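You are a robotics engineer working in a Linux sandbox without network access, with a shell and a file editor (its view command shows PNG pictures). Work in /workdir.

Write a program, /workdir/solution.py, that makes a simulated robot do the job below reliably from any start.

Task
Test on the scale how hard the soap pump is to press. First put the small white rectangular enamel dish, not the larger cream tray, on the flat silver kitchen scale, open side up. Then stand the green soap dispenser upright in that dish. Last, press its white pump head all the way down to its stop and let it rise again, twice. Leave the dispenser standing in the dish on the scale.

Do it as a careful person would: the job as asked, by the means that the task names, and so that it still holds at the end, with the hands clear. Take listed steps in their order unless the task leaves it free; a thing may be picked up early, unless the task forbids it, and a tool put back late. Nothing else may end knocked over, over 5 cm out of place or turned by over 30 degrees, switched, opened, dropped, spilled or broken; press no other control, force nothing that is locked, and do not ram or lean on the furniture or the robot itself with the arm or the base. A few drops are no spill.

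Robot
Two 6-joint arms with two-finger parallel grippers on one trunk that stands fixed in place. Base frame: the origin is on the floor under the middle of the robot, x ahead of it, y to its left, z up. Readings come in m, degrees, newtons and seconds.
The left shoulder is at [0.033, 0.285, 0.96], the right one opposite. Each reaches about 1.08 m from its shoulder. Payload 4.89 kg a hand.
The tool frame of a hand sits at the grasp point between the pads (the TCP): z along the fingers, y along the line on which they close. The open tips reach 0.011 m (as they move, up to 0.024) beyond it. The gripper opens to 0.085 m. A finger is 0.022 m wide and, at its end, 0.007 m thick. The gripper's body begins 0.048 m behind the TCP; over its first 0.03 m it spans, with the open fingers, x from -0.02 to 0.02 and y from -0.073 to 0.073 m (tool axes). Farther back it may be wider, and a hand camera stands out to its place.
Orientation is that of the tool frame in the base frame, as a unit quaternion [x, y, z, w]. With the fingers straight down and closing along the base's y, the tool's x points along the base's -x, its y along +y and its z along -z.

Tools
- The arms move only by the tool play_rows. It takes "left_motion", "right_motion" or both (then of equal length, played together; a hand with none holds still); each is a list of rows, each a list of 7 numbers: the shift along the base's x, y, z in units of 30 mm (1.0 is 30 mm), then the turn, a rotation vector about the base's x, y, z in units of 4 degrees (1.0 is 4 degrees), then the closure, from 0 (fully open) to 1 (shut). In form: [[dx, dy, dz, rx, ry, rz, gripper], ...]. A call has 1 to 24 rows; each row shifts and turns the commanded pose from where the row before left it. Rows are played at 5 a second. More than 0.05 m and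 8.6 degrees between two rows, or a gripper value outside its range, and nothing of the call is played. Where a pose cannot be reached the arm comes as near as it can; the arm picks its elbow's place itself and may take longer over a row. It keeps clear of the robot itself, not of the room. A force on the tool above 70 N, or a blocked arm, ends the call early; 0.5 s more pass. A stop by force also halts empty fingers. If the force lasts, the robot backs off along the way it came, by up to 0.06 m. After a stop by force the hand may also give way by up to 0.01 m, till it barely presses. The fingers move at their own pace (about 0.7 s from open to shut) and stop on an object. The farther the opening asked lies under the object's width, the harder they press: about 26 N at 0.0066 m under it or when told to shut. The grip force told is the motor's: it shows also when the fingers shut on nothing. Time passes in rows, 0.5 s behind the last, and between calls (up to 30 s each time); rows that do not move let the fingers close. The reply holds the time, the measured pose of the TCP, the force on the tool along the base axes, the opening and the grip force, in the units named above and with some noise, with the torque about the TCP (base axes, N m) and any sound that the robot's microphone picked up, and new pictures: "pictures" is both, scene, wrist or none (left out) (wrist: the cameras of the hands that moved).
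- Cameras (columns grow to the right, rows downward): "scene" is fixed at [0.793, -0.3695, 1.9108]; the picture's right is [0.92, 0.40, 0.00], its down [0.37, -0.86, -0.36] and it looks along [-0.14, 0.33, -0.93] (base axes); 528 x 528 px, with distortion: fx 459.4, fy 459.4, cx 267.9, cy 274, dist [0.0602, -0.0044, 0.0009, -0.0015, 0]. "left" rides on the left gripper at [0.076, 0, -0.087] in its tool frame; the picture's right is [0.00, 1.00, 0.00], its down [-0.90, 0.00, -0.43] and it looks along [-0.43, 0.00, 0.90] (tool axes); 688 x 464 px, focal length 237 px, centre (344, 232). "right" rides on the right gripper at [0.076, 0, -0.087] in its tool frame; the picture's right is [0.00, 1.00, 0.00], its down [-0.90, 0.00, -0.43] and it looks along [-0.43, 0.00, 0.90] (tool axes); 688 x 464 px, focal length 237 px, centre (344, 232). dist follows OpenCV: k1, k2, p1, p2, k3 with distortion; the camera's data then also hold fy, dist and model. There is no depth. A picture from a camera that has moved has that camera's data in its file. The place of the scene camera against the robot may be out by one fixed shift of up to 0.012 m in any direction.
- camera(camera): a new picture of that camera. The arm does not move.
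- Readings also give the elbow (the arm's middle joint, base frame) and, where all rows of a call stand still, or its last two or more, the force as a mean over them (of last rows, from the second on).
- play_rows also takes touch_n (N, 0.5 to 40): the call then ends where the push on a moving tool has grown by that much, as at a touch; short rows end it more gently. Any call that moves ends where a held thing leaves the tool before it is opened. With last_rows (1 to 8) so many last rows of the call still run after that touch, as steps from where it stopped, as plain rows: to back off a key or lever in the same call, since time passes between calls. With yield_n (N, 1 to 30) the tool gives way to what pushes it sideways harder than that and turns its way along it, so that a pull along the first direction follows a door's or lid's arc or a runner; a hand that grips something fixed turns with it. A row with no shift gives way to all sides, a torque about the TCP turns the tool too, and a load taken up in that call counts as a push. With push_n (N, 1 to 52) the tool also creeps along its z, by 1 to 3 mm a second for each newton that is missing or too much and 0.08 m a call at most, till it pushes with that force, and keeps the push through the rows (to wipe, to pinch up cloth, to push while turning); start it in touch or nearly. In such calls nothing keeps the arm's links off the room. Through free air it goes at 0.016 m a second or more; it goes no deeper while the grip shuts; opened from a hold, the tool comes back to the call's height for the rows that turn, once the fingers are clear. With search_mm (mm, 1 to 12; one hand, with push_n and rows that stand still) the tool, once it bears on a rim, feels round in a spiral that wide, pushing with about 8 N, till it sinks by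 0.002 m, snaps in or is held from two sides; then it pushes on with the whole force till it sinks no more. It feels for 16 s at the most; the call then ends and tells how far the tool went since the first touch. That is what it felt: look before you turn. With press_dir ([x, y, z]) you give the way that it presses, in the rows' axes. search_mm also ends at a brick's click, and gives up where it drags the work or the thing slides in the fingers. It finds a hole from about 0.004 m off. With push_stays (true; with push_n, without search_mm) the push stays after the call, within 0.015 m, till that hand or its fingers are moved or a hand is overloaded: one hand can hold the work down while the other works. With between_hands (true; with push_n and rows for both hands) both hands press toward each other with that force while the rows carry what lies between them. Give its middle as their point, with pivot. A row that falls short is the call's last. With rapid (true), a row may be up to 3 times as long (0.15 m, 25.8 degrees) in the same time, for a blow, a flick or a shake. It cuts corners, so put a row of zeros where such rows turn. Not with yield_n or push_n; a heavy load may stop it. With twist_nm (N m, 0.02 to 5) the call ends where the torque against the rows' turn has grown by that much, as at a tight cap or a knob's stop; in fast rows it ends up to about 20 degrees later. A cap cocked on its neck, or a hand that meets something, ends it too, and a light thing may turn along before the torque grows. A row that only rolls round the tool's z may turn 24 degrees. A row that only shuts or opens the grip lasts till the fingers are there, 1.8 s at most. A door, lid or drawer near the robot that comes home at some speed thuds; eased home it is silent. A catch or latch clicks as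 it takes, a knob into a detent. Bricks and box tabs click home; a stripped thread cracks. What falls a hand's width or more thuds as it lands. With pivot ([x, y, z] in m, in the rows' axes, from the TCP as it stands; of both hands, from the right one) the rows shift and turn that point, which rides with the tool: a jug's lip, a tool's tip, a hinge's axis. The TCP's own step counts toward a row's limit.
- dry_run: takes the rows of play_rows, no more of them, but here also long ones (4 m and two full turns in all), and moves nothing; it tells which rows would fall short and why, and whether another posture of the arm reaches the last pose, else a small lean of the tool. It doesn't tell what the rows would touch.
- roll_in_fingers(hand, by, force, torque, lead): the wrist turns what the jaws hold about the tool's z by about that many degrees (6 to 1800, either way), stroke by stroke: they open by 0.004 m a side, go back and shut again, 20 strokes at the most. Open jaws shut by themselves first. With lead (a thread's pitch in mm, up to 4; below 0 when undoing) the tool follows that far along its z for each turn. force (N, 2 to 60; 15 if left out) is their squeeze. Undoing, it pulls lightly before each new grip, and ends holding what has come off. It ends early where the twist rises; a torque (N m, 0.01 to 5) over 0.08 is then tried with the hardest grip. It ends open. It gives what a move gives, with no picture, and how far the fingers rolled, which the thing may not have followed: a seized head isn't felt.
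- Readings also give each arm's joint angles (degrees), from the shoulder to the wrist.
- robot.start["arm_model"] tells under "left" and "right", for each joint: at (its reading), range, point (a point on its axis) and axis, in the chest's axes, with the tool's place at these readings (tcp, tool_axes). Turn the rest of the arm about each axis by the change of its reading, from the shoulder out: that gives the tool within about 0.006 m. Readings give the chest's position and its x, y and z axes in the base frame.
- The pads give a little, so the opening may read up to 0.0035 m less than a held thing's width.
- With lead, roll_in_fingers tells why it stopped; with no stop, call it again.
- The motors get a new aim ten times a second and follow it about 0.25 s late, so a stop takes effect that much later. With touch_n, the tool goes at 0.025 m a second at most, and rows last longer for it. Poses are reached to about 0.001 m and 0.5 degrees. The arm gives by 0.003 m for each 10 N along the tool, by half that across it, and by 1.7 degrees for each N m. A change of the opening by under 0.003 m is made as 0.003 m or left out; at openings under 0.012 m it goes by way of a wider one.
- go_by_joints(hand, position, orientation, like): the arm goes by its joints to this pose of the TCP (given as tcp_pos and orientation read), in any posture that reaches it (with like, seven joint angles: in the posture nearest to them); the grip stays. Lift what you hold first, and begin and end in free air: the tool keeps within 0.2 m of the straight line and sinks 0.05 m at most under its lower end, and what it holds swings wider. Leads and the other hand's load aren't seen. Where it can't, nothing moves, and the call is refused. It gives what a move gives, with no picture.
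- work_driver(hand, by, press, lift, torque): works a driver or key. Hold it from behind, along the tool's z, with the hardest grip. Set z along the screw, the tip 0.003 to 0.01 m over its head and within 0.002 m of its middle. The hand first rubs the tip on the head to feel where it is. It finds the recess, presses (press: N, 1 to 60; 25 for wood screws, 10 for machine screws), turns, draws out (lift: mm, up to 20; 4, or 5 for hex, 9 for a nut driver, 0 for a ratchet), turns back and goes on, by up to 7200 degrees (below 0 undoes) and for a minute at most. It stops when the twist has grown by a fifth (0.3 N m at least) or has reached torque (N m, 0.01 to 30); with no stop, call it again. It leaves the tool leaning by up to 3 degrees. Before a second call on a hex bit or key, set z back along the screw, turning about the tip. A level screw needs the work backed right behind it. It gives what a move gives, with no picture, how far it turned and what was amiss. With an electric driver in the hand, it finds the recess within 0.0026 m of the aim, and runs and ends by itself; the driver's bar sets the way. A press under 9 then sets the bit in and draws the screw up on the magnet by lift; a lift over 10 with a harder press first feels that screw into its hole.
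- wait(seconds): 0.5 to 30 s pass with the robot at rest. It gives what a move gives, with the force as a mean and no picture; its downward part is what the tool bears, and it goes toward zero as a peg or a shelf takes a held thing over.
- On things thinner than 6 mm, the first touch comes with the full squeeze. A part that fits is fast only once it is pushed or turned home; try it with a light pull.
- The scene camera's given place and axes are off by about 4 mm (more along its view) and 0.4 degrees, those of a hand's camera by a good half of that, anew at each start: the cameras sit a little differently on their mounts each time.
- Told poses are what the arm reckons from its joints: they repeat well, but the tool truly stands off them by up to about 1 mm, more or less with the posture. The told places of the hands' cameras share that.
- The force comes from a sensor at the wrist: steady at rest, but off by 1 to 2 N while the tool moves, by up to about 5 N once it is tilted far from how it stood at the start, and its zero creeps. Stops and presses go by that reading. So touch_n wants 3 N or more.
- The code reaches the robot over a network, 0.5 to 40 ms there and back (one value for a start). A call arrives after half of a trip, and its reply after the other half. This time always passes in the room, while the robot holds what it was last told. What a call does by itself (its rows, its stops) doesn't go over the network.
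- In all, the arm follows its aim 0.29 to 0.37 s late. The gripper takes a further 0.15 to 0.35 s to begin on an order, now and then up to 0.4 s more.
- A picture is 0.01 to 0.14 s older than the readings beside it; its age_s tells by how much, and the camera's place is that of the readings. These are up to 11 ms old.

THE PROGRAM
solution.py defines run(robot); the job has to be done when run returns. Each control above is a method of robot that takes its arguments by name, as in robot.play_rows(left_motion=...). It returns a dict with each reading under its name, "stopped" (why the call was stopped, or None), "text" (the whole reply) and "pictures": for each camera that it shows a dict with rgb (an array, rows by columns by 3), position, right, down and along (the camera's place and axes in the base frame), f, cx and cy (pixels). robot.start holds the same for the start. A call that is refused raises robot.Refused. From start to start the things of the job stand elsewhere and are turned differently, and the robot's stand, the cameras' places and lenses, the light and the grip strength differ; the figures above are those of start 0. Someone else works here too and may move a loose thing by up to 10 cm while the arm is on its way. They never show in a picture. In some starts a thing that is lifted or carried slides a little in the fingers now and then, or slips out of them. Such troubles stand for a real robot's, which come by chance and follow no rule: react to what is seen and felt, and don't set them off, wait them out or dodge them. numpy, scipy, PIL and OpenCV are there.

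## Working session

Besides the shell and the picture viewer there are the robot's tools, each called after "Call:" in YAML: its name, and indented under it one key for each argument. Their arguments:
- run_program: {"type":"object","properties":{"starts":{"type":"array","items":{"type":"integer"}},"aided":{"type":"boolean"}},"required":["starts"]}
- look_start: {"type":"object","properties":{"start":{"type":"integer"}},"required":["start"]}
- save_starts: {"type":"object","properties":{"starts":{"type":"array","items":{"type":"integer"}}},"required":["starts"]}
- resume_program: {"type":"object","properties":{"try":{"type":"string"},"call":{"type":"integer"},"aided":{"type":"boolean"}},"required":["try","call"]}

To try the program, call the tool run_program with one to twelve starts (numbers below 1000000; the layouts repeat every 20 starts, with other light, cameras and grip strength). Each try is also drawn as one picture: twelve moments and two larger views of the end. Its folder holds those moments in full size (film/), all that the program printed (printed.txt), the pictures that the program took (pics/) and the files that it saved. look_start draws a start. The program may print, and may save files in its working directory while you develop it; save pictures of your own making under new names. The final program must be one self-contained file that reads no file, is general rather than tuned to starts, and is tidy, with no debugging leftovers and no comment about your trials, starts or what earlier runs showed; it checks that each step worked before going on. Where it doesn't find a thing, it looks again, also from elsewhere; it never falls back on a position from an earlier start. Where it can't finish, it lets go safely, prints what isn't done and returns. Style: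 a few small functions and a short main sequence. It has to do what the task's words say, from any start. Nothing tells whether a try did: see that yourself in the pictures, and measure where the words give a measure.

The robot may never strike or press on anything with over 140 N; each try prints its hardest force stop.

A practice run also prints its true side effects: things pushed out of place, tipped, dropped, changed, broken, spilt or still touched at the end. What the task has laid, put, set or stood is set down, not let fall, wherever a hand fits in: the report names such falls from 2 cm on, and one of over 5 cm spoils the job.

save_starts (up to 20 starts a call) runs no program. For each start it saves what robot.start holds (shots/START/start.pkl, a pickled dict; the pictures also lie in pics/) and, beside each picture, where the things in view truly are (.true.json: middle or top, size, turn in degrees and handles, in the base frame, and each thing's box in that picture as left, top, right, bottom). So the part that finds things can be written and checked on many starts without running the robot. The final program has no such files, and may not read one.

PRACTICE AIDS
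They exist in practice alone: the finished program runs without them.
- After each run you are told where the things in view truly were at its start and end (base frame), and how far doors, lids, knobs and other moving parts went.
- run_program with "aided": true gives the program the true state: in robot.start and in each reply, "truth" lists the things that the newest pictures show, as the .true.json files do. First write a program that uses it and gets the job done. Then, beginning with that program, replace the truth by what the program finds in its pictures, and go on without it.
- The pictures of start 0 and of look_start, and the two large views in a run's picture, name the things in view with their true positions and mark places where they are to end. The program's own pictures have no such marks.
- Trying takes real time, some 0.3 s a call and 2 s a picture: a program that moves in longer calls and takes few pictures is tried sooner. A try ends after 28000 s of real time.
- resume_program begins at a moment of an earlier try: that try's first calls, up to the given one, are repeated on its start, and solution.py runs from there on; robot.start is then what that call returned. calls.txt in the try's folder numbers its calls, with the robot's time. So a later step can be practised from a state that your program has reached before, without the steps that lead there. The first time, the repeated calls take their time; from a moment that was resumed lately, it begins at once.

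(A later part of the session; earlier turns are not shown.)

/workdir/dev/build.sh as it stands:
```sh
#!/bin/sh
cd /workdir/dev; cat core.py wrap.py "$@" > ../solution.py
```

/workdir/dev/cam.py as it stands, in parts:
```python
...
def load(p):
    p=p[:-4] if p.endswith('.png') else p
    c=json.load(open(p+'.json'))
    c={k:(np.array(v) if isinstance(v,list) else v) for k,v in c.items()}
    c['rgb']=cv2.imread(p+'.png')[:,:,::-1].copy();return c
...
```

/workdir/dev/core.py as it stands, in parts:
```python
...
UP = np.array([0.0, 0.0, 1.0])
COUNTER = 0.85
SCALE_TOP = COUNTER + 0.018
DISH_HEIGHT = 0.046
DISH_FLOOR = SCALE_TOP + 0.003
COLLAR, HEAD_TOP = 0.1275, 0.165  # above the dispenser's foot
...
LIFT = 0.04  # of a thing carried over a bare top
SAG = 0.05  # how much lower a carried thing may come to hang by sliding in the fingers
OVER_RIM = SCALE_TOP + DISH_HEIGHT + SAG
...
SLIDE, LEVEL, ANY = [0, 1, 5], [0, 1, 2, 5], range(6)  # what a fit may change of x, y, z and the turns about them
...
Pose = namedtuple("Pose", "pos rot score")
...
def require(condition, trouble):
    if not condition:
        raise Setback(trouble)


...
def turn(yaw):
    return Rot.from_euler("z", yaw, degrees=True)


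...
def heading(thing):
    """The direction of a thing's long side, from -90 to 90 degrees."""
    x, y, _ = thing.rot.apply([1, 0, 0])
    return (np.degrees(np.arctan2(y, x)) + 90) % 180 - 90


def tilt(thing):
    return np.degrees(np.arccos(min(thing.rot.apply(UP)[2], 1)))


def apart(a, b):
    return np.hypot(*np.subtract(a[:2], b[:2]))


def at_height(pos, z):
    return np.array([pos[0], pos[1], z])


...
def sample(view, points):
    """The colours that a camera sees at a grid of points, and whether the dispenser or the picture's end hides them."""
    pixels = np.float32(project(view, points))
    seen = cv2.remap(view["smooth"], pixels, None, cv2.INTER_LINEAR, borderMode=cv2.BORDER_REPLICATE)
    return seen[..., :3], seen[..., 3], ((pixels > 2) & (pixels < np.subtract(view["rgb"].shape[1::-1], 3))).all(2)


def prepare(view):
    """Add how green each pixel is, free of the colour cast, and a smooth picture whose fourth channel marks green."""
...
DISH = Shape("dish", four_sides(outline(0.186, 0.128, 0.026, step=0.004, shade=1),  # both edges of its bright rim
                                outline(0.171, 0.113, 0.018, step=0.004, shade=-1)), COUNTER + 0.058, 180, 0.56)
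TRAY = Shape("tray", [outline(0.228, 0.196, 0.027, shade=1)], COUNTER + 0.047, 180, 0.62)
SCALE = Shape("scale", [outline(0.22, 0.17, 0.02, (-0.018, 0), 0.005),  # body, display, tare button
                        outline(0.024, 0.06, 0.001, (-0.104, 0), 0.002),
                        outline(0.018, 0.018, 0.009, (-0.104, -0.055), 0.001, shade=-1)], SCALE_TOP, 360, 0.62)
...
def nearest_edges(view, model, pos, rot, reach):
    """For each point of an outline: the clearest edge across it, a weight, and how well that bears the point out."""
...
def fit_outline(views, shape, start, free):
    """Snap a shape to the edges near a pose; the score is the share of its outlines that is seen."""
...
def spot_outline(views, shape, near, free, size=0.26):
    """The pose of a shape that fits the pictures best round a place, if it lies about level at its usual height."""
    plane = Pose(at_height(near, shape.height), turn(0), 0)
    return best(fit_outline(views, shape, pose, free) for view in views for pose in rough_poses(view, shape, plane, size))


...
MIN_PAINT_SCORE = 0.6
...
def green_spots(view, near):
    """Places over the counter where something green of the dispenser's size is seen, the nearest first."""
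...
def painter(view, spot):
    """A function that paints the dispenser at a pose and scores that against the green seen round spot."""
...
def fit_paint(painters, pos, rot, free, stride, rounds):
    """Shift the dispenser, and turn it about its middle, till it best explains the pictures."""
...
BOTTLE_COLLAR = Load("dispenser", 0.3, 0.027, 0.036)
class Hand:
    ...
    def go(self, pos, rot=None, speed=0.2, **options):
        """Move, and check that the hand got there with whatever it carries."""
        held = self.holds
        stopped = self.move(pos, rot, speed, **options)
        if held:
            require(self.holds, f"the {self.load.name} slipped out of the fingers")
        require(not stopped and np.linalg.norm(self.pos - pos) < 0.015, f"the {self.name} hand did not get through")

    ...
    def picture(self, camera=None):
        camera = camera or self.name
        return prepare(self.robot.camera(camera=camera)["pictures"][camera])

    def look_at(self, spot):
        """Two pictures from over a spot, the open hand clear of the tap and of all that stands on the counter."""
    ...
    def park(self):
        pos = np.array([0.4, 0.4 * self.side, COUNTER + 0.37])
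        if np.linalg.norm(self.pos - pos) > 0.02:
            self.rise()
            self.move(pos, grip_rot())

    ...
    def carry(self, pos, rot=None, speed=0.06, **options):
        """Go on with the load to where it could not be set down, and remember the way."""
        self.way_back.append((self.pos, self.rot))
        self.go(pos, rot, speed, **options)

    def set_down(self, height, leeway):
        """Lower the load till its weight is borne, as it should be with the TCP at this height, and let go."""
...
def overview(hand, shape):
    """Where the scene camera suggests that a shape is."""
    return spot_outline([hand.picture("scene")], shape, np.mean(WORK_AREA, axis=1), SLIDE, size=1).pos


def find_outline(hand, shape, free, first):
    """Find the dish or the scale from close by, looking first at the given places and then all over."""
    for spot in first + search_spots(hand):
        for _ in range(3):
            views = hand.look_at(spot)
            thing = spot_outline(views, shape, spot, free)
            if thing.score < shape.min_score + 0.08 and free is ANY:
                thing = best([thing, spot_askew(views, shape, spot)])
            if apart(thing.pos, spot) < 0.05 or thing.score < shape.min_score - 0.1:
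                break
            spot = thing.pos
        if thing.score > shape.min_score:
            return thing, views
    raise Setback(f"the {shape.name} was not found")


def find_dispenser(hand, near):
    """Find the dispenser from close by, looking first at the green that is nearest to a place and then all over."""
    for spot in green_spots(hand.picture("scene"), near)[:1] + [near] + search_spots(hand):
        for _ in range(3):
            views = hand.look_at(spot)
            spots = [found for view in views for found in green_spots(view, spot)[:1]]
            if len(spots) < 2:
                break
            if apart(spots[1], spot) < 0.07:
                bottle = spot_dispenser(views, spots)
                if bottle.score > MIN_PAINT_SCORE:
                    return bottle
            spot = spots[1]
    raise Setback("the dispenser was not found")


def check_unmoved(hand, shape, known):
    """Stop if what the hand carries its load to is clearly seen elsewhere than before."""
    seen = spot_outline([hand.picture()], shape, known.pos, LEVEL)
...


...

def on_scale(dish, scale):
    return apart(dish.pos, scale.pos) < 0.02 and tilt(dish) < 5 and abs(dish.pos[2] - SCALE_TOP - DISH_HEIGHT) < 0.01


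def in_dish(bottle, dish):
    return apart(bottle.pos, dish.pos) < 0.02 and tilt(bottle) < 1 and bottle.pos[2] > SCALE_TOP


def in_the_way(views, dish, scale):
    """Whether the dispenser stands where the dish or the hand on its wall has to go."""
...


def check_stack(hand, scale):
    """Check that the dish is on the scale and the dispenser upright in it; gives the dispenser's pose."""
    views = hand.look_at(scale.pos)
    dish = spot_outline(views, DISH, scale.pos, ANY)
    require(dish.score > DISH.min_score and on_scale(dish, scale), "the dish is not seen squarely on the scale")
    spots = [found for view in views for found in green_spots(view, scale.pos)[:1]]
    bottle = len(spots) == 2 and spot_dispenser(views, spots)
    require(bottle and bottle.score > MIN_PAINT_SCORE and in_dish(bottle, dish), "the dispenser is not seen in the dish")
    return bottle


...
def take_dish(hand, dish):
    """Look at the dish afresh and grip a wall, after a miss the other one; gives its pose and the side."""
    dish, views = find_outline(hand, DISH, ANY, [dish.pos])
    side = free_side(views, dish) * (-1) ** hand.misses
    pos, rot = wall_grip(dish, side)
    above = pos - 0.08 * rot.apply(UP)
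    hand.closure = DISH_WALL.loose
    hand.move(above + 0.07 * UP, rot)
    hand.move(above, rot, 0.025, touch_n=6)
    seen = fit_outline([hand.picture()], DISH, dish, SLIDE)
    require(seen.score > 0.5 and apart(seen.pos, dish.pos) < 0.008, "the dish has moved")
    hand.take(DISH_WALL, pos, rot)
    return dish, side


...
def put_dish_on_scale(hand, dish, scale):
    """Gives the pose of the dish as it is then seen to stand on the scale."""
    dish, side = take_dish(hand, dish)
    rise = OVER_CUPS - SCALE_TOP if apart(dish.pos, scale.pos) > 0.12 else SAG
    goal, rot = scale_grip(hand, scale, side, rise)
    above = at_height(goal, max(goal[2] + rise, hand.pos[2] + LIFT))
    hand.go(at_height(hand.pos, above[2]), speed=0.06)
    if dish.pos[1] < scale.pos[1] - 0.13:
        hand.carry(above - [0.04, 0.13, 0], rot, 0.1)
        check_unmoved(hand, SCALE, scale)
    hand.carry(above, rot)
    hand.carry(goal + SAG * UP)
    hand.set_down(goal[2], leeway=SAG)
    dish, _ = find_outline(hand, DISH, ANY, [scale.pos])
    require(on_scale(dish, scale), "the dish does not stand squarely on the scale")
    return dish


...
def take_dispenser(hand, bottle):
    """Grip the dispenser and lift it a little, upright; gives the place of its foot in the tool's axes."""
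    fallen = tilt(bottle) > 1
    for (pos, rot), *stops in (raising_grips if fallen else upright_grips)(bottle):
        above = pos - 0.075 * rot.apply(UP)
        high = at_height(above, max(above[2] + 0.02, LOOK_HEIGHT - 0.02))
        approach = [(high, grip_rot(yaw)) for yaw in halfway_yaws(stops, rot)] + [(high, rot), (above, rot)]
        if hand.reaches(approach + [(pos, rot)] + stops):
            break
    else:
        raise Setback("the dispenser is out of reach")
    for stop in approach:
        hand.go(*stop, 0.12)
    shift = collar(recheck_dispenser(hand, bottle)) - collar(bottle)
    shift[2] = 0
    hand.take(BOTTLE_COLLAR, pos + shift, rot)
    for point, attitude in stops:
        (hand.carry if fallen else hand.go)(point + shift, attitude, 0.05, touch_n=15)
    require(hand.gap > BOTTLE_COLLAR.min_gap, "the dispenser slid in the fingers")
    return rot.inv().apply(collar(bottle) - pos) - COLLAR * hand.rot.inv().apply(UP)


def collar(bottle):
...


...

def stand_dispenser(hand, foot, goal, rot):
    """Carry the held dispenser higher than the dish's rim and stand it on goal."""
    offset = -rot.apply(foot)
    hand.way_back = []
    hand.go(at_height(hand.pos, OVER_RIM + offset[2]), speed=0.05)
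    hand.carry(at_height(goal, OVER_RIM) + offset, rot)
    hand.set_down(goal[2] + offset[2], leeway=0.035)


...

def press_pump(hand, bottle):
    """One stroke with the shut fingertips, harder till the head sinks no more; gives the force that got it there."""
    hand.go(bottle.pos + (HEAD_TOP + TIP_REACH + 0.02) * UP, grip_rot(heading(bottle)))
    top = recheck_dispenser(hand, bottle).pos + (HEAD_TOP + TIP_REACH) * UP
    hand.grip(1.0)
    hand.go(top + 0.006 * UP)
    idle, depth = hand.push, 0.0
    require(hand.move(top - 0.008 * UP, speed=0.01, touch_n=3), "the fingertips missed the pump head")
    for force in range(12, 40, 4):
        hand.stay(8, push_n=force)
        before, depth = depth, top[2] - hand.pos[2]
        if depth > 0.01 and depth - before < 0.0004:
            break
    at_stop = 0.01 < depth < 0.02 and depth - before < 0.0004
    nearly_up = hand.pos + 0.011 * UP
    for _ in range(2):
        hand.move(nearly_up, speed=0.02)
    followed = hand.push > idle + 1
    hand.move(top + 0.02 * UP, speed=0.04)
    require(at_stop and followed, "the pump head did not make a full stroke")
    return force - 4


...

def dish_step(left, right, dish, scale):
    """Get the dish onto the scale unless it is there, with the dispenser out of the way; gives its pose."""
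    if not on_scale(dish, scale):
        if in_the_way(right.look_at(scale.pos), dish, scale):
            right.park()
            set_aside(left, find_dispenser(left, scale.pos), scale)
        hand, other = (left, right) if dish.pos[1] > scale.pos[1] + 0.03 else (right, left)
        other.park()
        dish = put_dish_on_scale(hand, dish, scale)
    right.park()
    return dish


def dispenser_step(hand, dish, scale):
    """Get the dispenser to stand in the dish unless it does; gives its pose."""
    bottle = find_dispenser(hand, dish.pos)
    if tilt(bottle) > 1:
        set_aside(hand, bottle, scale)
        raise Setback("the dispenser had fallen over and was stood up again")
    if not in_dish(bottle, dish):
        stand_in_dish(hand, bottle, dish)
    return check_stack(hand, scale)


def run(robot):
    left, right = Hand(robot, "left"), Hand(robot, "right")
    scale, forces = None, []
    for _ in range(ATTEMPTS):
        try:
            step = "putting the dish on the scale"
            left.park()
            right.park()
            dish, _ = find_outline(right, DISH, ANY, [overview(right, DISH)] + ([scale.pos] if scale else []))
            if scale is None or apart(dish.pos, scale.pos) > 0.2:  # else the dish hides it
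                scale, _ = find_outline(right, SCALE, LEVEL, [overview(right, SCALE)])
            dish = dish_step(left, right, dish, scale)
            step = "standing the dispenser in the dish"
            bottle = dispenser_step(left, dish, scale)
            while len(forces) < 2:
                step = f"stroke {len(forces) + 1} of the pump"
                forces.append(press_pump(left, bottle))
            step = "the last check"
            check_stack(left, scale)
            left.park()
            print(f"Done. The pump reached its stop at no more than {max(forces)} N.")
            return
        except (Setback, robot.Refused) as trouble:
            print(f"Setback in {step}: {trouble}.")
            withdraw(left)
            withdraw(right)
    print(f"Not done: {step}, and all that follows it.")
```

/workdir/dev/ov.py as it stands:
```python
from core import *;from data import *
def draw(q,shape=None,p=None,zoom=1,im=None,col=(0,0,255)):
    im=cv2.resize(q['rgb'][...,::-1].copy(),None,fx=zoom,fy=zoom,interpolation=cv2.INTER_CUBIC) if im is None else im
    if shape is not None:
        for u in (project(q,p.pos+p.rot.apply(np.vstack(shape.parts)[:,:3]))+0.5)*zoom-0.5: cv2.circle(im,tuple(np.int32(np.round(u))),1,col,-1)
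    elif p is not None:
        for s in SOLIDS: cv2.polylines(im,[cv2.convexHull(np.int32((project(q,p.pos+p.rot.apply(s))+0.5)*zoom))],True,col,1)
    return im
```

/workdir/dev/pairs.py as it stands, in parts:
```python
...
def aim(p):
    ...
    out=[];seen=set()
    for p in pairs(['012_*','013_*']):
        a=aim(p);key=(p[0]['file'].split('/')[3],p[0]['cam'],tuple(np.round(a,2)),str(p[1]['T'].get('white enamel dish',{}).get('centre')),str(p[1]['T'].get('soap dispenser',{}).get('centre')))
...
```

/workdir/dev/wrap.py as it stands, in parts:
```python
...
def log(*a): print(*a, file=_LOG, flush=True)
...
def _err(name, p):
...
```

```bash
cd /workdir/dev; python3 - <<'E'
s=open('core.py').read()
s=s.replace('''    seen = fit_outline([hand.picture()], DISH, dish, SLIDE)
    require(seen.score > 0.5 and apart(seen.pos, dish.pos) < 0.008, "the dish has moved")''','''    seen = fit_outline([hand.picture()], DISH, dish, LEVEL)
    require(seen.score > 0.85 * DISH.min_score and apart(seen.pos, dish.pos) < 0.01, "the dish has moved")''')
s=s.replace('''    return apart(bottle.pos, dish.pos) < 0.02 and tilt(bottle) < 1 and bottle.pos[2] > SCALE_TOP''','''    along, across, _ = abs(dish.rot.inv().apply(bottle.pos - dish.pos))
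    return along < 0.045 and across < 0.03 and tilt(bottle) < 1 and bottle.pos[2] > SCALE_TOP''')
s=s.replace("abs(dish.pos[2] - SCALE_TOP - DISH_HEIGHT) < 0.01","abs(dish.pos[2] - SCALE_TOP - DISH_HEIGHT) < 0.012")
s=s.replace("thing.score < shape.min_score + 0.08 and free is ANY","thing.score < shape.min_score and free is ANY")
s=s.replace('''gives the place of its foot in the tool's axes."""''','''gives its pose in the tool's axes."""''')
s=s.replace('''    return rot.inv().apply(collar(bottle) - pos) - COLLAR * hand.rot.inv().apply(UP)
''','''    return Pose(rot.inv().apply(bottle.pos - pos), rot.inv() * bottle.rot, 1)
''')
old=s[s.index('def stand_dispenser'):s.index('def press_pump')]
new='''def carry_over(hand, held, spot, rot):
    """Carry the held dispenser over a spot, higher than the dish's rim."""
    pos = at_height(spot, OVER_RIM) - rot.apply(held.pos)
    hand.way_back = []
    hand.go(at_height(hand.pos, pos[2]), speed=0.05)
    hand.carry(pos, rot)


def stand_on(hand, held, spot):
    """Look how the dispenser hangs in the fingers by now, bring it upright over spot and set it down."""
    foot, rot = hand.pos + hand.rot.apply(held.pos), hand.rot * held.rot
    height = hand.pos[2] - foot[2] + spot[2]
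    painters = [painter(hand.picture(), foot + 0.06 * UP)]
    seen = best(fit_paint(painters, foot - sag * UP, rot, ANY, 1, 250) for sag in (0, SAG / 2))
    if seen.score > MIN_PAINT_SCORE and tilt(seen) < 20:
        level = Rot.from_rotvec(np.cross(seen.rot.apply(UP), UP))
        hand.carry(at_height(spot - level.apply(seen.pos - hand.pos), hand.pos[2]), level * hand.rot)
    hand.set_down(height, leeway=0.035)


def set_aside(hand, bottle, scale):
    """Stand the dispenser, upright or fallen as it is, on the counter to the left of the scale."""
    held, spot = take_dispenser(hand, bottle), at_height(scale.pos + [0, 0.22, 0], COUNTER)
    carry_over(hand, held, spot, hand.rot)
    stand_on(hand, held, spot)
    hand.park()


def stand_in_dish(hand, bottle, dish):
    """Bring the standing dispenser near the dish, low over the counter, then lift it in."""
    held = take_dispenser(hand, bottle)
    rot = turn(heading(dish) - heading(bottle)) * hand.rot
    if apart(bottle.pos, dish.pos) > 0.21:
        near = dish.pos + (bottle.pos - dish.pos) * 0.19 / apart(bottle.pos, dish.pos)
        hand.go(at_height(near, COUNTER + LIFT) - rot.apply(held.pos), rot, 0.06)
        require(hand.gap > BOTTLE_COLLAR.min_gap, "the dispenser slid in the fingers")
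    carry_over(hand, held, dish.pos, rot)
    check_unmoved(hand, DISH, dish)
    stand_on(hand, held, at_height(dish.pos, DISH_FLOOR))


'''
s=s.replace(old,new)
old=s[s.index('def dish_step'):s.index('def dispenser_step')]
new='''def survey(hand, scale):
    """Find the dish and the scale, which stays where it was last seen while the dish hides it; gives pictures too."""
    dish, views = find_outline(hand, DISH, ANY, [overview(hand, DISH)] + ([scale.pos] if scale else []))
    if scale and apart(dish.pos, scale.pos) < 0.2:
        seen = spot_outline(views, SCALE, scale.pos, LEVEL)
        return dish, seen if seen.score > SCALE.min_score else scale, views
    return dish, *find_outline(hand, SCALE, LEVEL, [overview(hand, SCALE)])


def dish_step(left, right, dish, scale, views):
    """Get the dish onto the scale unless it is there, with the dispenser out of the way; gives its pose."""
    if not on_scale(dish, scale):
        if in_the_way(views, dish, scale):
            right.park()
            set_aside(left, find_dispenser(left, scale.pos), scale)
        hand, other = (left, right) if dish.pos[1] > scale.pos[1] + 0.03 else (right, left)
        other.park()
        dish = put_dish_on_scale(hand, dish, scale)
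    right.park()
    return dish


'''
s=s.replace(old,new)
old=s[s.index('            dish, _ = find_outline(right, DISH, ANY, [overview(right'):s.index('            step = "standing the dispenser')]
s=s.replace(old,'''            dish, scale, views = survey(right, scale)
            dish = dish_step(left, right, dish, scale, views)
''')
open('core.py','w').write(s)
E
cat > t17.py <<'E'
from pairs import *
from multiprocessing import Pool
cv2.setNumThreads(1)
P=pickle.load(open('pairs.pkl','rb'))
def one(i):
    p=[prepare(v) for v in P[i]];a=aim(p);T=p[1]['T'];d=T['white enamel dish'];s=T['kitchen scale pan']['top']
    if apart(a,s)>0.1 or apart(d['centre'],s)>0.1: return None
    r=spot_outline(p,SCALE,s,LEVEL);return round(float(r.score),2),round(1000*apart(r.pos,s))
with Pool() as pool: print(sorted(r for r in pool.map(one,range(len(P))) if r))
E
python3 t17.py; cat >> wrap.py <<'E'
_fp = fit_paint
_so = stand_on
def stand_on(hand, held, spot):
    global best
    b0 = best
    def b(p):
        r = b0(p); log('      in-hand', _err('bottle', r)); return r
    best = b
    try: return _so(hand, held, spot)
    finally: best = b0
E
./build.sh
```

```text
[(0.46, 3), (0.62, 7), (0.65, 9), (0.66, 1), (0.66, 1), (0.66, 1), (0.69, 2), (0.73, 3), (0.73, 3), (0.73, 3), (0.74, 1), (0.74, 2), (0.74, 3), (0.75, 3), (0.75, 3), (0.75, 3), (0.75, 6), (0.76, 2), (0.76, 2), (0.76, 2), (0.76, 8), (0.77, 6), (0.78, 3)]
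```

Call:
run_program:
  starts: [7,24,25,26]
  aided: true

```text
start 7: the program ran to its end; ended at 197 s after 97 calls; force stops 0; side effects: none; picture: runs/014_start7/film.png
truly, at the start (base frame, m): white enamel dish middle [0.82, -0.293, 0.883], turned -91.0 degrees; kitchen scale pan top [0.748, 0.13, 0.868], turned -90.0 degrees; soap dispenser middle [0.891, 0.337, 0.918], turned -72.0 degrees; soap dispenser pump middle [0.888, 0.346, 1.008], slid to -0.0 (shut 0.0, open 0.013); glass tumbler middle [0.646, -0.218, 0.901], turned -90.0 degrees; glass tumbler middle [0.653, -0.304, 0.901], turned -90.0 degrees; kitchen scale tare button middle [0.644, 0.075, 0.869], slid to -0.0 (shut 0.0, open 0.002)
truly, at the end (base frame, m): white enamel dish middle [0.75, 0.127, 0.891], turned -70.0 degrees; kitchen scale pan top [0.748, 0.13, 0.868], turned -90.0 degrees; soap dispenser middle [0.752, 0.126, 0.94], turned 13.0 degrees; soap dispenser pump middle [0.743, 0.124, 1.03], slid to -0.0 (shut 0.0, open 0.013); glass tumbler middle [0.653, -0.304, 0.901], turned -90.0 degrees; glass tumbler middle [0.646, -0.218, 0.901], turned -90.0 degrees
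truly, parts that move: soap dispenser pump slides from 0 (shut) to 13 (open) mm: -0 at the start, -0 to 13 on the way, -0 at the end; kitchen scale tare button slides from 0 (shut) to 2 (open) mm: -0 at the start, -0 to -0 on the way, -0 at the end; blue spray trigger turns from 0 (shut) to 20 (open) degrees: -0 at the start, -0 to -0 on the way, -0 at the end; tap spout turns from 0 (shut) to -55 (open) degrees: 0 at the start, 0 to 0 on the way, 0 at the end; tap lever turns from 0 (shut) to 50 (open) degrees: 0 at the start, 0 to 0 on the way, 0 at the end; water heat dial turns from 0 (shut) to 120 (open) degrees: 0 at the start, 0 to 0 on the way, 0 at the end; top linen unit drawer slides from 0 (shut) to 495 (open) mm: 0 at the start, 0 to 0 on the way, 0 at the end; rinse water key slides from 0 (shut) to 3 (open) mm: -0 at the start, -0 to -0 on the way, -0 at the end
Done. The pump reached its stop at no more than 20 N.

start 24: the program ran to its end; ended at 182 s after 93 calls; force stops 0; side effects: none; picture: runs/014_start24/film.png
truly, at the start (base frame, m): white enamel dish middle [0.77, -0.343, 0.883], turned -91.0 degrees; kitchen scale pan top [0.698, 0.08, 0.868], turned -90.0 degrees; soap dispenser middle [0.794, 0.23, 0.918], turned -114.0 degrees; soap dispenser pump middle [0.798, 0.239, 1.008], slid to -0.0 (shut 0.0, open 0.013); kitchen scale tare button middle [0.594, 0.025, 0.869], slid to -0.0 (shut 0.0, open 0.002); kitchen scale middle [0.68, 0.08, 0.859], turned -90.0 degrees
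truly, at the end (base frame, m): white enamel dish middle [0.701, 0.07, 0.891], turned -89.0 degrees; kitchen scale pan top [0.698, 0.08, 0.868], turned -90.0 degrees; soap dispenser middle [0.704, 0.065, 0.94], turned -172.0 degrees; soap dispenser pump middle [0.714, 0.066, 1.03], slid to -0.0 (shut 0.0, open 0.013); glass tumbler middle [0.603, -0.354, 0.901], turned -90.0 degrees; glass tumbler middle [0.596, -0.268, 0.901], turned -90.0 degrees
truly, parts that move: soap dispenser pump slides from 0 (shut) to 13 (open) mm: -0 at the start, -0 to 13 on the way, -0 at the end; kitchen scale tare button slides from 0 (shut) to 2 (open) mm: -0 at the start, -0 to -0 on the way, -0 at the end; tap spout turns from 0 (shut) to -55 (open) degrees: 0 at the start, 0 to 0 on the way, 0 at the end; blue spray trigger turns from 0 (shut) to 20 (open) degrees: -0 at the start, -0 to -0 on the way, -0 at the end; tap lever turns from 0 (shut) to 50 (open) degrees: 0 at the start, 0 to 0 on the way, 0 at the end; water heat dial turns from 0 (shut) to 120 (open) degrees: 0 at the start, 0 to 0 on the way, 0 at the end; top linen unit drawer slides from 0 (shut) to 495 (open) mm: 0 at the start, 0 to 0 on the way, 0 at the end; warm water key slides from 0 (shut) to 3 (open) mm: -0 at the start, -0 to -0 on the way, -0 at the end
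Done. The pump reached its stop at no more than 16 N.

start 25: the program ran to its end; ended at 247 s after 123 calls; force stops 0; side effects: none; picture: runs/014_start25/film.png
truly, at the start (base frame, m): white enamel dish middle [0.77, -0.393, 0.883], turned -91.0 degrees; kitchen scale pan top [0.698, 0.03, 0.868], turned -90.0 degrees; soap dispenser middle [0.703, 0.289, 0.918], turned 67.0 degrees; soap dispenser pump middle [0.699, 0.28, 1.008], slid to -0.0 (shut 0.0, open 0.013); glass tumbler middle [0.596, -0.318, 0.901], turned -90.0 degrees; glass tumbler middle [0.602, -0.404, 0.901], turned -90.0 degrees; tall white cup middle [0.736, -0.215, 0.909], turned -90.0 degrees; kitchen scale tare button middle [0.594, -0.025, 0.869], slid to -0.0 (shut 0.0, open 0.002); kitchen scale middle [0.68, 0.03, 0.859], turned -90.0 degrees; wire draining rack middle [0.723, -0.37, 0.853], turned -90.0 degrees; tall white cup middle [0.836, -0.215, 0.909], turned -90.0 degrees; cream enamel tray middle [0.767, -0.368, 0.877], turned -89.0 degrees
truly, at the end (base frame, m): white enamel dish middle [0.701, 0.024, 0.891], turned -89.0 degrees; kitchen scale pan top [0.698, 0.03, 0.868], turned -90.0 degrees; soap dispenser middle [0.7, 0.022, 0.94], turned 10.0 degrees; soap dispenser pump middle [0.69, 0.02, 1.03], slid to -0.0 (shut 0.0, open 0.013); glass tumbler middle [0.602, -0.404, 0.901], turned -90.0 degrees; glass tumbler middle [0.596, -0.318, 0.901], turned -90.0 degrees
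truly, parts that move: soap dispenser pump slides from 0 (shut) to 13 (open) mm: -0 at the start, -0 to 13 on the way, -0 at the end; kitchen scale tare button slides from 0 (shut) to 2 (open) mm: -0 at the start, -0 to -0 on the way, -0 at the end; tap spout turns from 0 (shut) to -55 (open) degrees: 0 at the start, 0 to 0 on the way, 0 at the end; water heat dial turns from 0 (shut) to 120 (open) degrees: 0 at the start, 0 to 0 on the way, 0 at the end; blue spray trigger turns from 0 (shut) to 20 (open) degrees: -0 at the start, -0 to -0 on the way, -0 at the end; pure water key slides from 0 (shut) to 3 (open) mm: -0 at the start, -0 to -0 on the way, -0 at the end; warm water key slides from 0 (shut) to 3 (open) mm: -0 at the start, -0 to -0 on the way, -0 at the end; tap lever turns from 0 (shut) to 50 (open) degrees: 0 at the start, 0 to 0 on the way, 0 at the end
Setback in standing the dispenser in the dish: the dispenser slid in the fingers.
Done. The pump reached its stop at no more than 20 N.

start 26: the program ran to its end; ended at 251 s after 115 calls; force stops 0; side effects: none; picture: runs/014_start26/film.png
truly, at the start (base frame, m): white enamel dish middle [0.77, -0.343, 0.883], turned -91.0 degrees; kitchen scale pan top [0.698, 0.08, 0.868], turned -90.0 degrees; soap dispenser middle [0.584, 0.326, 0.918], turned -56.0 degrees; soap dispenser pump middle [0.579, 0.334, 1.008], slid to -0.0 (shut 0.0, open 0.013); glass tumbler middle [0.596, -0.268, 0.901], turned -90.0 degrees; glass tumbler middle [0.603, -0.354, 0.901], turned -90.0 degrees; tall white cup middle [0.736, -0.165, 0.909], turned -90.0 degrees; kitchen scale tare button middle [0.594, 0.025, 0.869], slid to -0.0 (shut 0.0, open 0.002)
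truly, at the end (base frame, m): white enamel dish middle [0.7, 0.079, 0.891], turned -90.0 degrees; kitchen scale pan top [0.698, 0.08, 0.868], turned -90.0 degrees; soap dispenser middle [0.704, 0.081, 0.94], turned -5.0 degrees; soap dispenser pump middle [0.694, 0.082, 1.03], slid to -0.0 (shut 0.0, open 0.013); glass tumbler middle [0.602, -0.354, 0.901], turned -90.0 degrees; glass tumbler middle [0.596, -0.268, 0.901], turned -90.0 degrees
truly, parts that move: soap dispenser pump slides from 0 (shut) to 13 (open) mm: -0 at the start, -0 to 13 on the way, -0 at the end; kitchen scale tare button slides from 0 (shut) to 2 (open) mm: -0 at the start, -0 to -0 on the way, -0 at the end; tap spout turns from 0 (shut) to -55 (open) degrees: 0 at the start, 0 to 0 on the way, 0 at the end; water heat dial turns from 0 (shut) to 120 (open) degrees: 0 at the start, 0 to 0 on the way, 0 at the end; blue spray trigger turns from 0 (shut) to 20 (open) degrees: -0 at the start, -0 to -0 on the way, -0 at the end; pure water key slides from 0 (shut) to 3 (open) mm: -0 at the start, -0 to -0 on the way, -0 at the end; tap lever turns from 0 (shut) to 50 (open) degrees: 0 at the start, 0 to 0 on the way, 0 at the end; rinse water key slides from 0 (shut) to 3 (open) mm: -0 at the start, -0 to -0 on the way, -0 at the end
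Done. The pump reached its stop at no more than 16 N.
```

```bash
cd /workdir; grep -h -A7 "in-hand" runs/014_*/log.txt | grep -E "in-hand|stopped" | cut -c1-130; echo; sed -n '/dry every/,$p' runs/014_start26/log.txt | sed -n 20,70p | cut -c1-130; echo; grep -A14 "push_n': 12" runs/014_start7/log.txt | cut -c1-110 | head -30
```

```text
      in-hand bottle [704, 66, 950] h10 t3 s0.91 ERR [4, 2, -13] y3 tt0
 59 122s l [698, 65, 998] F [0.0, -0.3, -2.3] g 0.0304 {'touch_n': 3} stopped in row 9 (left hand): the force on the tool changed 
      in-hand bottle [703, 24, 947] h12 t1 s0.91 ERR [3, 0, -11] y2 tt1
 87 180s l [698, 23, 1001] F [-0.2, -0.4, -1.1] g 0.0305 {'touch_n': 3} stopped in row 7 (left hand): the force on the tool change
      in-hand bottle [702, 78, 956] h-2 t3 s0.91 ERR [1, 1, -8] y3 tt1
 81 190s l [700, 77, 996] F [0.3, 0.7, -2.3] g 0.0304 {'touch_n': 3} stopped in row 10 (left hand): the force on the tool changed 
      in-hand bottle [750, 129, 955] h13 t2 s0.93 ERR [1, 3, -8] y0 tt0
 62 133s l [750, 123, 996] F [0.0, 0.4, -1.3] g 0.0302 {'touch_n': 3} stopped in row 10 (left hand): the force on the tool changed

      spot_askew dish [702, 80, 914] h-0 t1 s0.55 ERR [2, 1, 0] y-0 tt0
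 39 90s r [554, -260, 1090] F [0.0, 0.7, 0.4] g 0.0853   
 40 pic right B [0.584, 0.326, 0.918] -56.0 0 D [0.7, 0.079, 0.891] -90.0 0
 41 92s r [555, -340, 1090] F [-0.2, 1.1, 0.3] g 0.0853   
 42 pic right B [0.584, 0.326, 0.918] -56.0 0 D [0.7, 0.079, 0.891] -90.0 0
      spot_outline dish [713, -317, 910] h-88 t6 s0.46 ERR [15, -396, -3] y-88 tt0
      spot_askew dish [712, -317, 918] h-87 t14 s0.55 ERR [17, -395, 5] y-87 tt0
 43 104s r [667, -357, 1090] F [-0.7, 0.0, 0.3] g 0.0853   
 44 pic right B [0.584, 0.326, 0.918] -56.0 0 D [0.7, 0.079, 0.891] -90.0 0
 45 106s r [667, -277, 1090] F [-0.3, 0.4, 0.3] g 0.0853   
 46 pic right B [0.584, 0.326, 0.918] -56.0 0 D [0.7, 0.079, 0.891] -90.0 0
      spot_outline dish [740, -337, 922] h-0 t2 s0.41 ERR [39, -417, 8] y-0 tt0
      spot_askew dish [736, -331, 938] h2 t3 s0.48 ERR [37, -409, 24] y2 tt0
 47 118s r [755, -260, 1090] F [-0.5, -0.1, 0.1] g 0.0853   
 48 pic right B [0.584, 0.326, 0.918] -56.0 0 D [0.7, 0.079, 0.891] -90.0 0
 49 120s r [754, -340, 1090] F [-0.6, 0.1, 0.0] g 0.0853   
 50 pic right B [0.584, 0.326, 0.918] -56.0 0 D [0.7, 0.079, 0.891] -90.0 0
      spot_outline dish [720, -320, 908] h-89 t5 s0.43 ERR [21, -397, -5] y-89 tt0
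      spot_askew dish [746, -296, 983] h1 t18 s0.46 ERR [38, -375, 70] y1 tt0
 51 132s r [556, -140, 1090] F [-0.2, 0.4, 0.2] g 0.0853   
 52 pic right B [0.584, 0.326, 0.918] -56.0 0 D [0.7, 0.079, 0.891] -90.0 0
 53 134s r [555, -60, 1090] F [-0.6, -0.2, 0.1] g 0.0853   
 54 pic right B [0.584, 0.326, 0.918] -56.0 0 D [0.7, 0.079, 0.891] -90.0 0
      spot_outline dish [702, 80, 914] h0 t1 s0.60 ERR [2, 2, 0] y0 tt0
 55 137s r [657, 40, 1090] F [-0.2, -0.6, -0.1] g 0.0853   
 56 pic right B [0.584, 0.326, 0.918] -56.0 0 D [0.7, 0.079, 0.891] -90.0 0
 57 139s r [658, 120, 1090] F [-0.3, -0.4, -0.2] g 0.0853   
 58 pic right B [0.584, 0.326, 0.918] -56.0 0 D [0.7, 0.079, 0.891] -90.0 0
      spot_outline dish [702, 80, 914] h-0 t1 s0.56 ERR [2, 1, 0] y-0 tt0
 59 144s r [399, -400, 1221] F [0.0, 0.2, 0.2] g 0.0853   
 60 pic scene B [0.584, 0.326, 0.918] -56.0 0 D [0.7, 0.079, 0.891] -90.0 0
 61 147s l [547, 356, 1090] F [-0.3, 0.8, 0.6] g 0.0853   
 62 pic left B [0.584, 0.326, 0.918] -56.0 0 D [0.7, 0.079, 0.891] -90.0 0
 63 148s l [547, 277, 1090] F [-0.5, 1.0, 0.3] g 0.0853   
 64 pic left B [0.584, 0.326, 0.918] -56.0 0 D [0.7, 0.079, 0.891] -90.0 0
      spot_dispenser bottle [583, 326, 850] h-51 t0 s0.86 ERR [-1, 0, 0] y5 tt0
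 65 dry every row is in reach
 66 152s l [583, 326, 1070] F [0.1, 0.3, -0.4] g 0.0853   
 67 154s l [583, 326, 1049] F [-0.2, 0.6, -0.1] g 0.0853   
 68 pic left B [0.584, 0.326, 0.918] -56.0 0 D [0.7, 0.079, 0.891] -90.0 0
      refit_dispenser bottle [585, 328, 850] h-55 t0 s0.81 ERR [1, 2, 0] y1 tt0
 69 156s l [583, 326, 1049] F [-0.2, 0.5, 0.1] g 0.0592   
 70 160s l [585, 328, 974] F [0.1, 0.3, 0.1] g 0.0592 {'touch_n': 6}  
 71 162s l [585, 328, 974] F [-0.6, 0.1, -0.1] g 0.0304   
 72 165s l [585, 328, 1014] F [-0.2, 0.5, -3.2] g 0.0304 {'touch_n': 15}  
 73 168s l [619, 252, 1015] F [-0.3, 0.7, -3.0] g 0.0304   
 74 170s l [619, 252, 1088] F [-0.3, 0.4, -2.9] g 0.0304   
 75 175s l [702, 81, 1088] F [-0.2, 0.6, -2.9] g 0.0304   
 76 pic left B [0.703, 0.08, 1.032] -5.0 1 D [0.7, 0.079, 0.891] -90.0 0
      spot_outline dish [698, 79, 914] h-0 t0 s0.73 ERR [-2, 0, 0] y-0 tt0
 77 pic left B [0.703, 0.08, 1.032] -5.0 1 D [0.7, 0.079, 0.891] -90.0 0

 76 158s l [753, 129, 1052] F [-0.6, 0.1, 10.1] g 0.0 {'push_n': 12}  
 77 160s l [753, 128, 1048] F [-1.1, 0.8, 14.2] g 0.0 {'push_n': 16}  
 78 162s l [753, 128, 1047] F [-1.1, 0.8, 19.3] g 0.0 {'push_n': 20}  
 79 164s l [753, 128, 1052] F [-0.5, 1.1, 9.2] g 0.0   
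 80 166s l [753, 128, 1056] F [0.2, 0.5, 5.3] g 0.0   
 81 168s l [752, 129, 1078] F [0.2, 0.2, 0.2] g 0.0   
 82 169s l [751, 130, 1080] F [0.1, -0.3, 0.3] g 0.0   
 83 pic left B [0.752, 0.127, 0.94] 13.0 0 D [0.75, 0.128, 0.891] -70.0 0
      refit_dispenser bottle [753, 129, 871] h13 t0 s0.82 ERR [1, 2, 0] y0 tt0
 84 171s l [752, 128, 1066] F [-1.0, 0.4, 0.4] g 0.0   
 85 173s l [753, 129, 1059] F [-0.1, 1.1, 2.3] g 0.0 {'touch_n': 3} stopped in row 8 (left hand): the force on
 86 176s l [753, 129, 1052] F [-1.1, 0.2, 10.1] g 0.0 {'push_n': 12}  
 87 178s l [753, 129, 1048] F [-1.0, 0.6, 14.1] g 0.0 {'push_n': 16}  
 88 180s l [753, 129, 1047] F [-0.9, 0.9, 20.0] g 0.0 {'push_n': 20}  
 89 182s l [754, 129, 1047] F [-1.0, 0.9, 23.7] g 0.0 {'push_n': 24}  
 90 184s l [754, 129, 1051] F [-0.7, 0.8, 11.0] g 0.0   
 91 186s l [753, 129, 1056] F [0.0, 0.7, 4.7] g 0.0   
 92 188s l [753, 129, 1078] F [0.2, 0.1, 0.0] g 0.0   
 93 190s l [706, 90, 1090] F [0.0, 0.3, 0.4] g 0.085   
 94 pic left B [0.752, 0.126, 0.94] 13.0 0 D [0.75, 0.127, 0.891] -70.0 0
 95 191s l [706, 170, 1090] F [-0.6, -0.1, 0.5] g 0.085   
 96 pic left B [0.752, 0.126, 0.94] 13.0 0 D [0.75, 0.127, 0.891] -70.0 0
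      spot_outline dish [749, 130, 914] h20 t1 s0.70 ERR [-1, 3, 0] y0 tt0
      spot_dispenser bottle [752, 128, 871] h12 t0 s0.93 ERR [0, 2, 0] y-1 tt0
 97 197s l [400, 399, 1220] F [0.2, -0.1, 0.9] g 0.085   
cpu 14.239567437
```

```bash
cd /workdir/dev; cat > t18.py <<'E'
from ov import *
import core
V=[rec(f'../runs/014_start26/rec_{n:03d}_right.pkl') for n in (56,58)]
s=spot_outline(V,DISH,[0.7,0.08,0.85],ANY)
for v in V:
    for part in DISH.parts:
        e,w,sup=nearest_edges(v,part,s.pos,s.rot,0.004)
        print(np.round(part[:,3:5].mean(0)),'outer %.2f inner %.2f'%(sup[part[:,6]>0].mean(),sup[part[:,6]<0].mean()))
W=rec('../runs/014_start26/rec_042_right.pkl')
cv2.imwrite('a.png',np.hstack([draw(v,zoom=2)[40:620,440:920] for v in V]+[draw(W,zoom=2)[140:720,440:1000]]))
E
python3 t18.py
```

```text
[1. 0.] outer 0.03 inner 0.53
[-0.  1.] outer 0.82 inner 0.76
[-1.  0.] outer 0.97 inner 0.71
[-0. -1.] outer 0.71 inner 0.06
[1. 0.] outer 0.08 inner 0.47
[-0.  1.] outer 0.87 inner 0.78
[-1.  0.] outer 0.99 inner 0.87
[-0. -1.] outer 0.84 inner 0.44
```

View /workdir/dev/a.png

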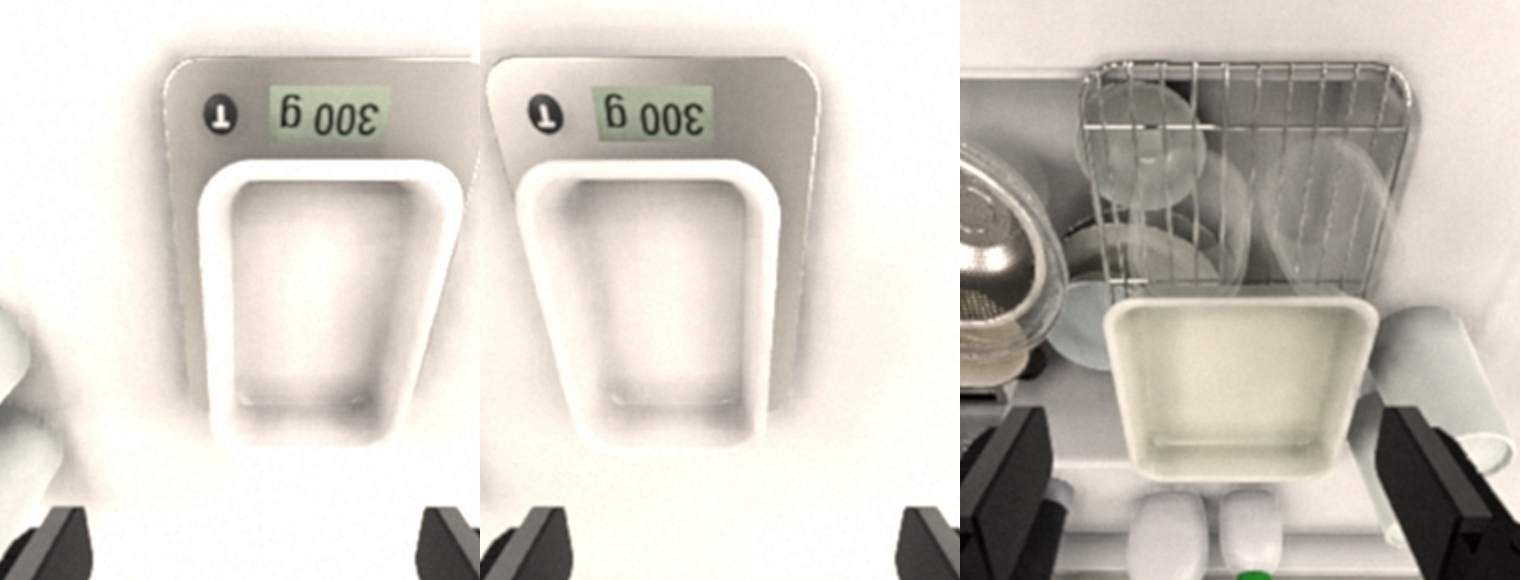

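```bash
cd /workdir/dev; sed -i "s/pairs(\['012_\*','013_\*'\])/pairs(['012_*','013_*','014_*'])/" pairs.py; python3 pairs.py; cat > t19.py <<'E'
from pairs import *
G=np.stack(np.meshgrid(np.linspace(-.07,.07,15),np.linspace(-.04,.04,9),[0]),-1).reshape(15,9,3)
def cream(q,pos,yaw):
    rgb=q['smooth'][...,:3]
    grey = rgb[(rgb.max(2) > 70) & (rgb.max(2) < 245)]
    cast=np.median(grey / grey.mean(1, keepdims=True), axis=0)
    c,h,i=sample(q,pos+G@turn(yaw).as_matrix().T)
    if i.mean()<0.9: return None
    r,g,b=np.median((c/cast)[h<0.5],0)
    return (g-b)/g,(min(r,g)-b)/g
D=[];Tr=[]
for d in sorted(glob.glob('/workdir/runs/01[0-4]_*')):
    T={};tray=None
    for k,f in enumerate(sorted(glob.glob(d+'/rec_*.pkl'))[:40]):
        q=rec(f);T.update(q['truth']);t=q['truth'].get('white enamel dish')
        if tray is None and 'white enamel dish' in T: tray=np.array(T['white enamel dish']['centre'])+[0,0.025,0.014]
        if q['cam']=='scene' or abs(q['position'][2]-1.155)>0.02: continue
        c=np.array(T['white enamel dish']['centre'])
        aimp=np.array(q['position'])+[0.141,0,0]
        if t and apart(aimp,c)<0.1 and t['tilt']<3:
            r=cream(q,c+0.023*UP,t['yaw']+90)
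            if r: D.append(r)
        if apart(c,tray)>0.2 and apart(aimp,tray)<0.25:
            r=cream(q,tray,0)
            if r: Tr.append(r)
for n,x in (('dish',D),('tray',Tr)): print(n,len(x),np.round(np.percentile(x,[0,5,50,95,100],axis=0).T,3))
E
python3 t19.py
```

```text
dish 333 [[-0.04  -0.023 -0.002  0.023  0.056]
 [-0.043 -0.031 -0.006  0.018  0.032]]
tray 35 [[0.028 0.035 0.051 0.06  0.067]
 [0.019 0.027 0.043 0.051 0.067]]bash:  3899 Killed                     python3 pairs.py
```

```bash
cd /workdir/dev; python3 - <<'E'
s=open('core.py').read()
s=s.replace("COUNTER + 0.058, 180, 0.56)","COUNTER + 0.058, 180, 0.6)")
s=s.replace("0.85 * DISH.min_score","0.8 * DISH.min_score")
old=s[s.index('def on_scale'):s.index('def in_dish')]
s=s.replace(old,'''def on_scale(dish, scale):
    """Whether the dish stands squarely on the scale; in just that place a fainter outline will do."""
    level = tilt(dish) < 5 and abs(dish.pos[2] - SCALE_TOP - DISH_HEIGHT) < 0.012
    return level and apart(dish.pos, scale.pos) < 0.02 and dish.score > 0.7 * DISH.min_score


''')
old=s[s.index('def check_stack'):s.index('    spots = [found for view in views for found in green_spots(view, scale.pos)[:1]]')]
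s=s.replace(old,'''def check_dish(views, scale):
    """Check that the dish is on the scale; gives its pose."""
    dish = spot_outline(views, DISH, scale.pos, ANY)
    require(on_scale(dish, scale), "the dish is not seen squarely on the scale")
    return dish


def check_stack(hand, scale):
    """Check that the dish is on the scale and the dispenser upright in it; gives the dispenser's pose."""
    views = hand.look_at(scale.pos)
    dish = check_dish(views, scale)
''')
s=s.replace('''    dish, _ = find_outline(hand, DISH, ANY, [scale.pos])
    require(on_scale(dish, scale), "the dish does not stand squarely on the scale")
    return dish
''','''    return check_dish(hand.look_at(scale.pos), scale)
''')
old=s[s.index('def survey'):s.index('def dispenser_step')]
s=s.replace(old,'''def dish_step(left, right, scale, views):
    """Get the dish onto the scale unless the pictures show it there, moving the dispenser out of the way first."""
    right.park()
    dish = spot_outline(views, DISH, scale.pos, ANY)
    if on_scale(dish, scale):
        return dish
    dish, _ = find_outline(right, DISH, ANY, [overview(right, DISH), scale.pos])
    if in_the_way(views, dish, scale):
        right.park()
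        set_aside(left, find_dispenser(left, scale.pos), scale)
    hand, other = (left, right) if dish.pos[1] > scale.pos[1] + 0.03 else (right, left)
    other.park()
    dish = put_dish_on_scale(hand, dish, scale)
    right.park()
    return dish


''')
s=s.replace('''def find_dispenser(hand, near):''','''def find_scale(hand, known):
    """Find the scale; once the dish may hide it, it counts as unmoved unless it is seen elsewhere."""
    if known is None:
        return find_outline(hand, SCALE, LEVEL, [overview(hand, SCALE)])
    views = hand.look_at(known.pos)
    seen = spot_outline(views, SCALE, known.pos, LEVEL)
    return seen if seen.score > SCALE.min_score else known, views


def find_dispenser(hand, near):''')
s=s.replace('''            dish, scale, views = survey(right, scale)
            dish = dish_step(left, right, dish, scale, views)
''','''            scale, views = find_scale(right, scale)
            dish = dish_step(left, right, scale, views)
''')
open('core.py','w').write(s)
p=open('pairs.py').read()
p=p.replace("q=rec(f);T.update","q=rec(f);q.pop('smooth');q.pop('green');T.update")
open('pairs.py','w').write(p)
E
python3 pairs.py && python3 bench.py; echo "TARGET,SHARE,SEED='dispenser',(0.3,0.95),1" > cfg.py; ./build.sh cfg.py inject.py
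```

```text
136
plain 52 right 52 [0.55 0.75 0.78 0.83] maxerr 4.9 tilt 1.4 wrong 0 []
bottle 23 right 23 [0.68 0.7  0.73 0.79] maxerr 4.6 tilt 1.2 wrong 0 []
far 61 right 9 [0.52 0.55 0.66 0.84] maxerr 5.7 tilt 2.0 wrong 52 [0.41 0.41 0.43 0.44 0.46]
time 0.8966097200618071
[np.float64(0.46), np.float64(0.44), np.float64(0.43), np.float64(0.55), np.float64(0.68), np.float64(0.69)]
```

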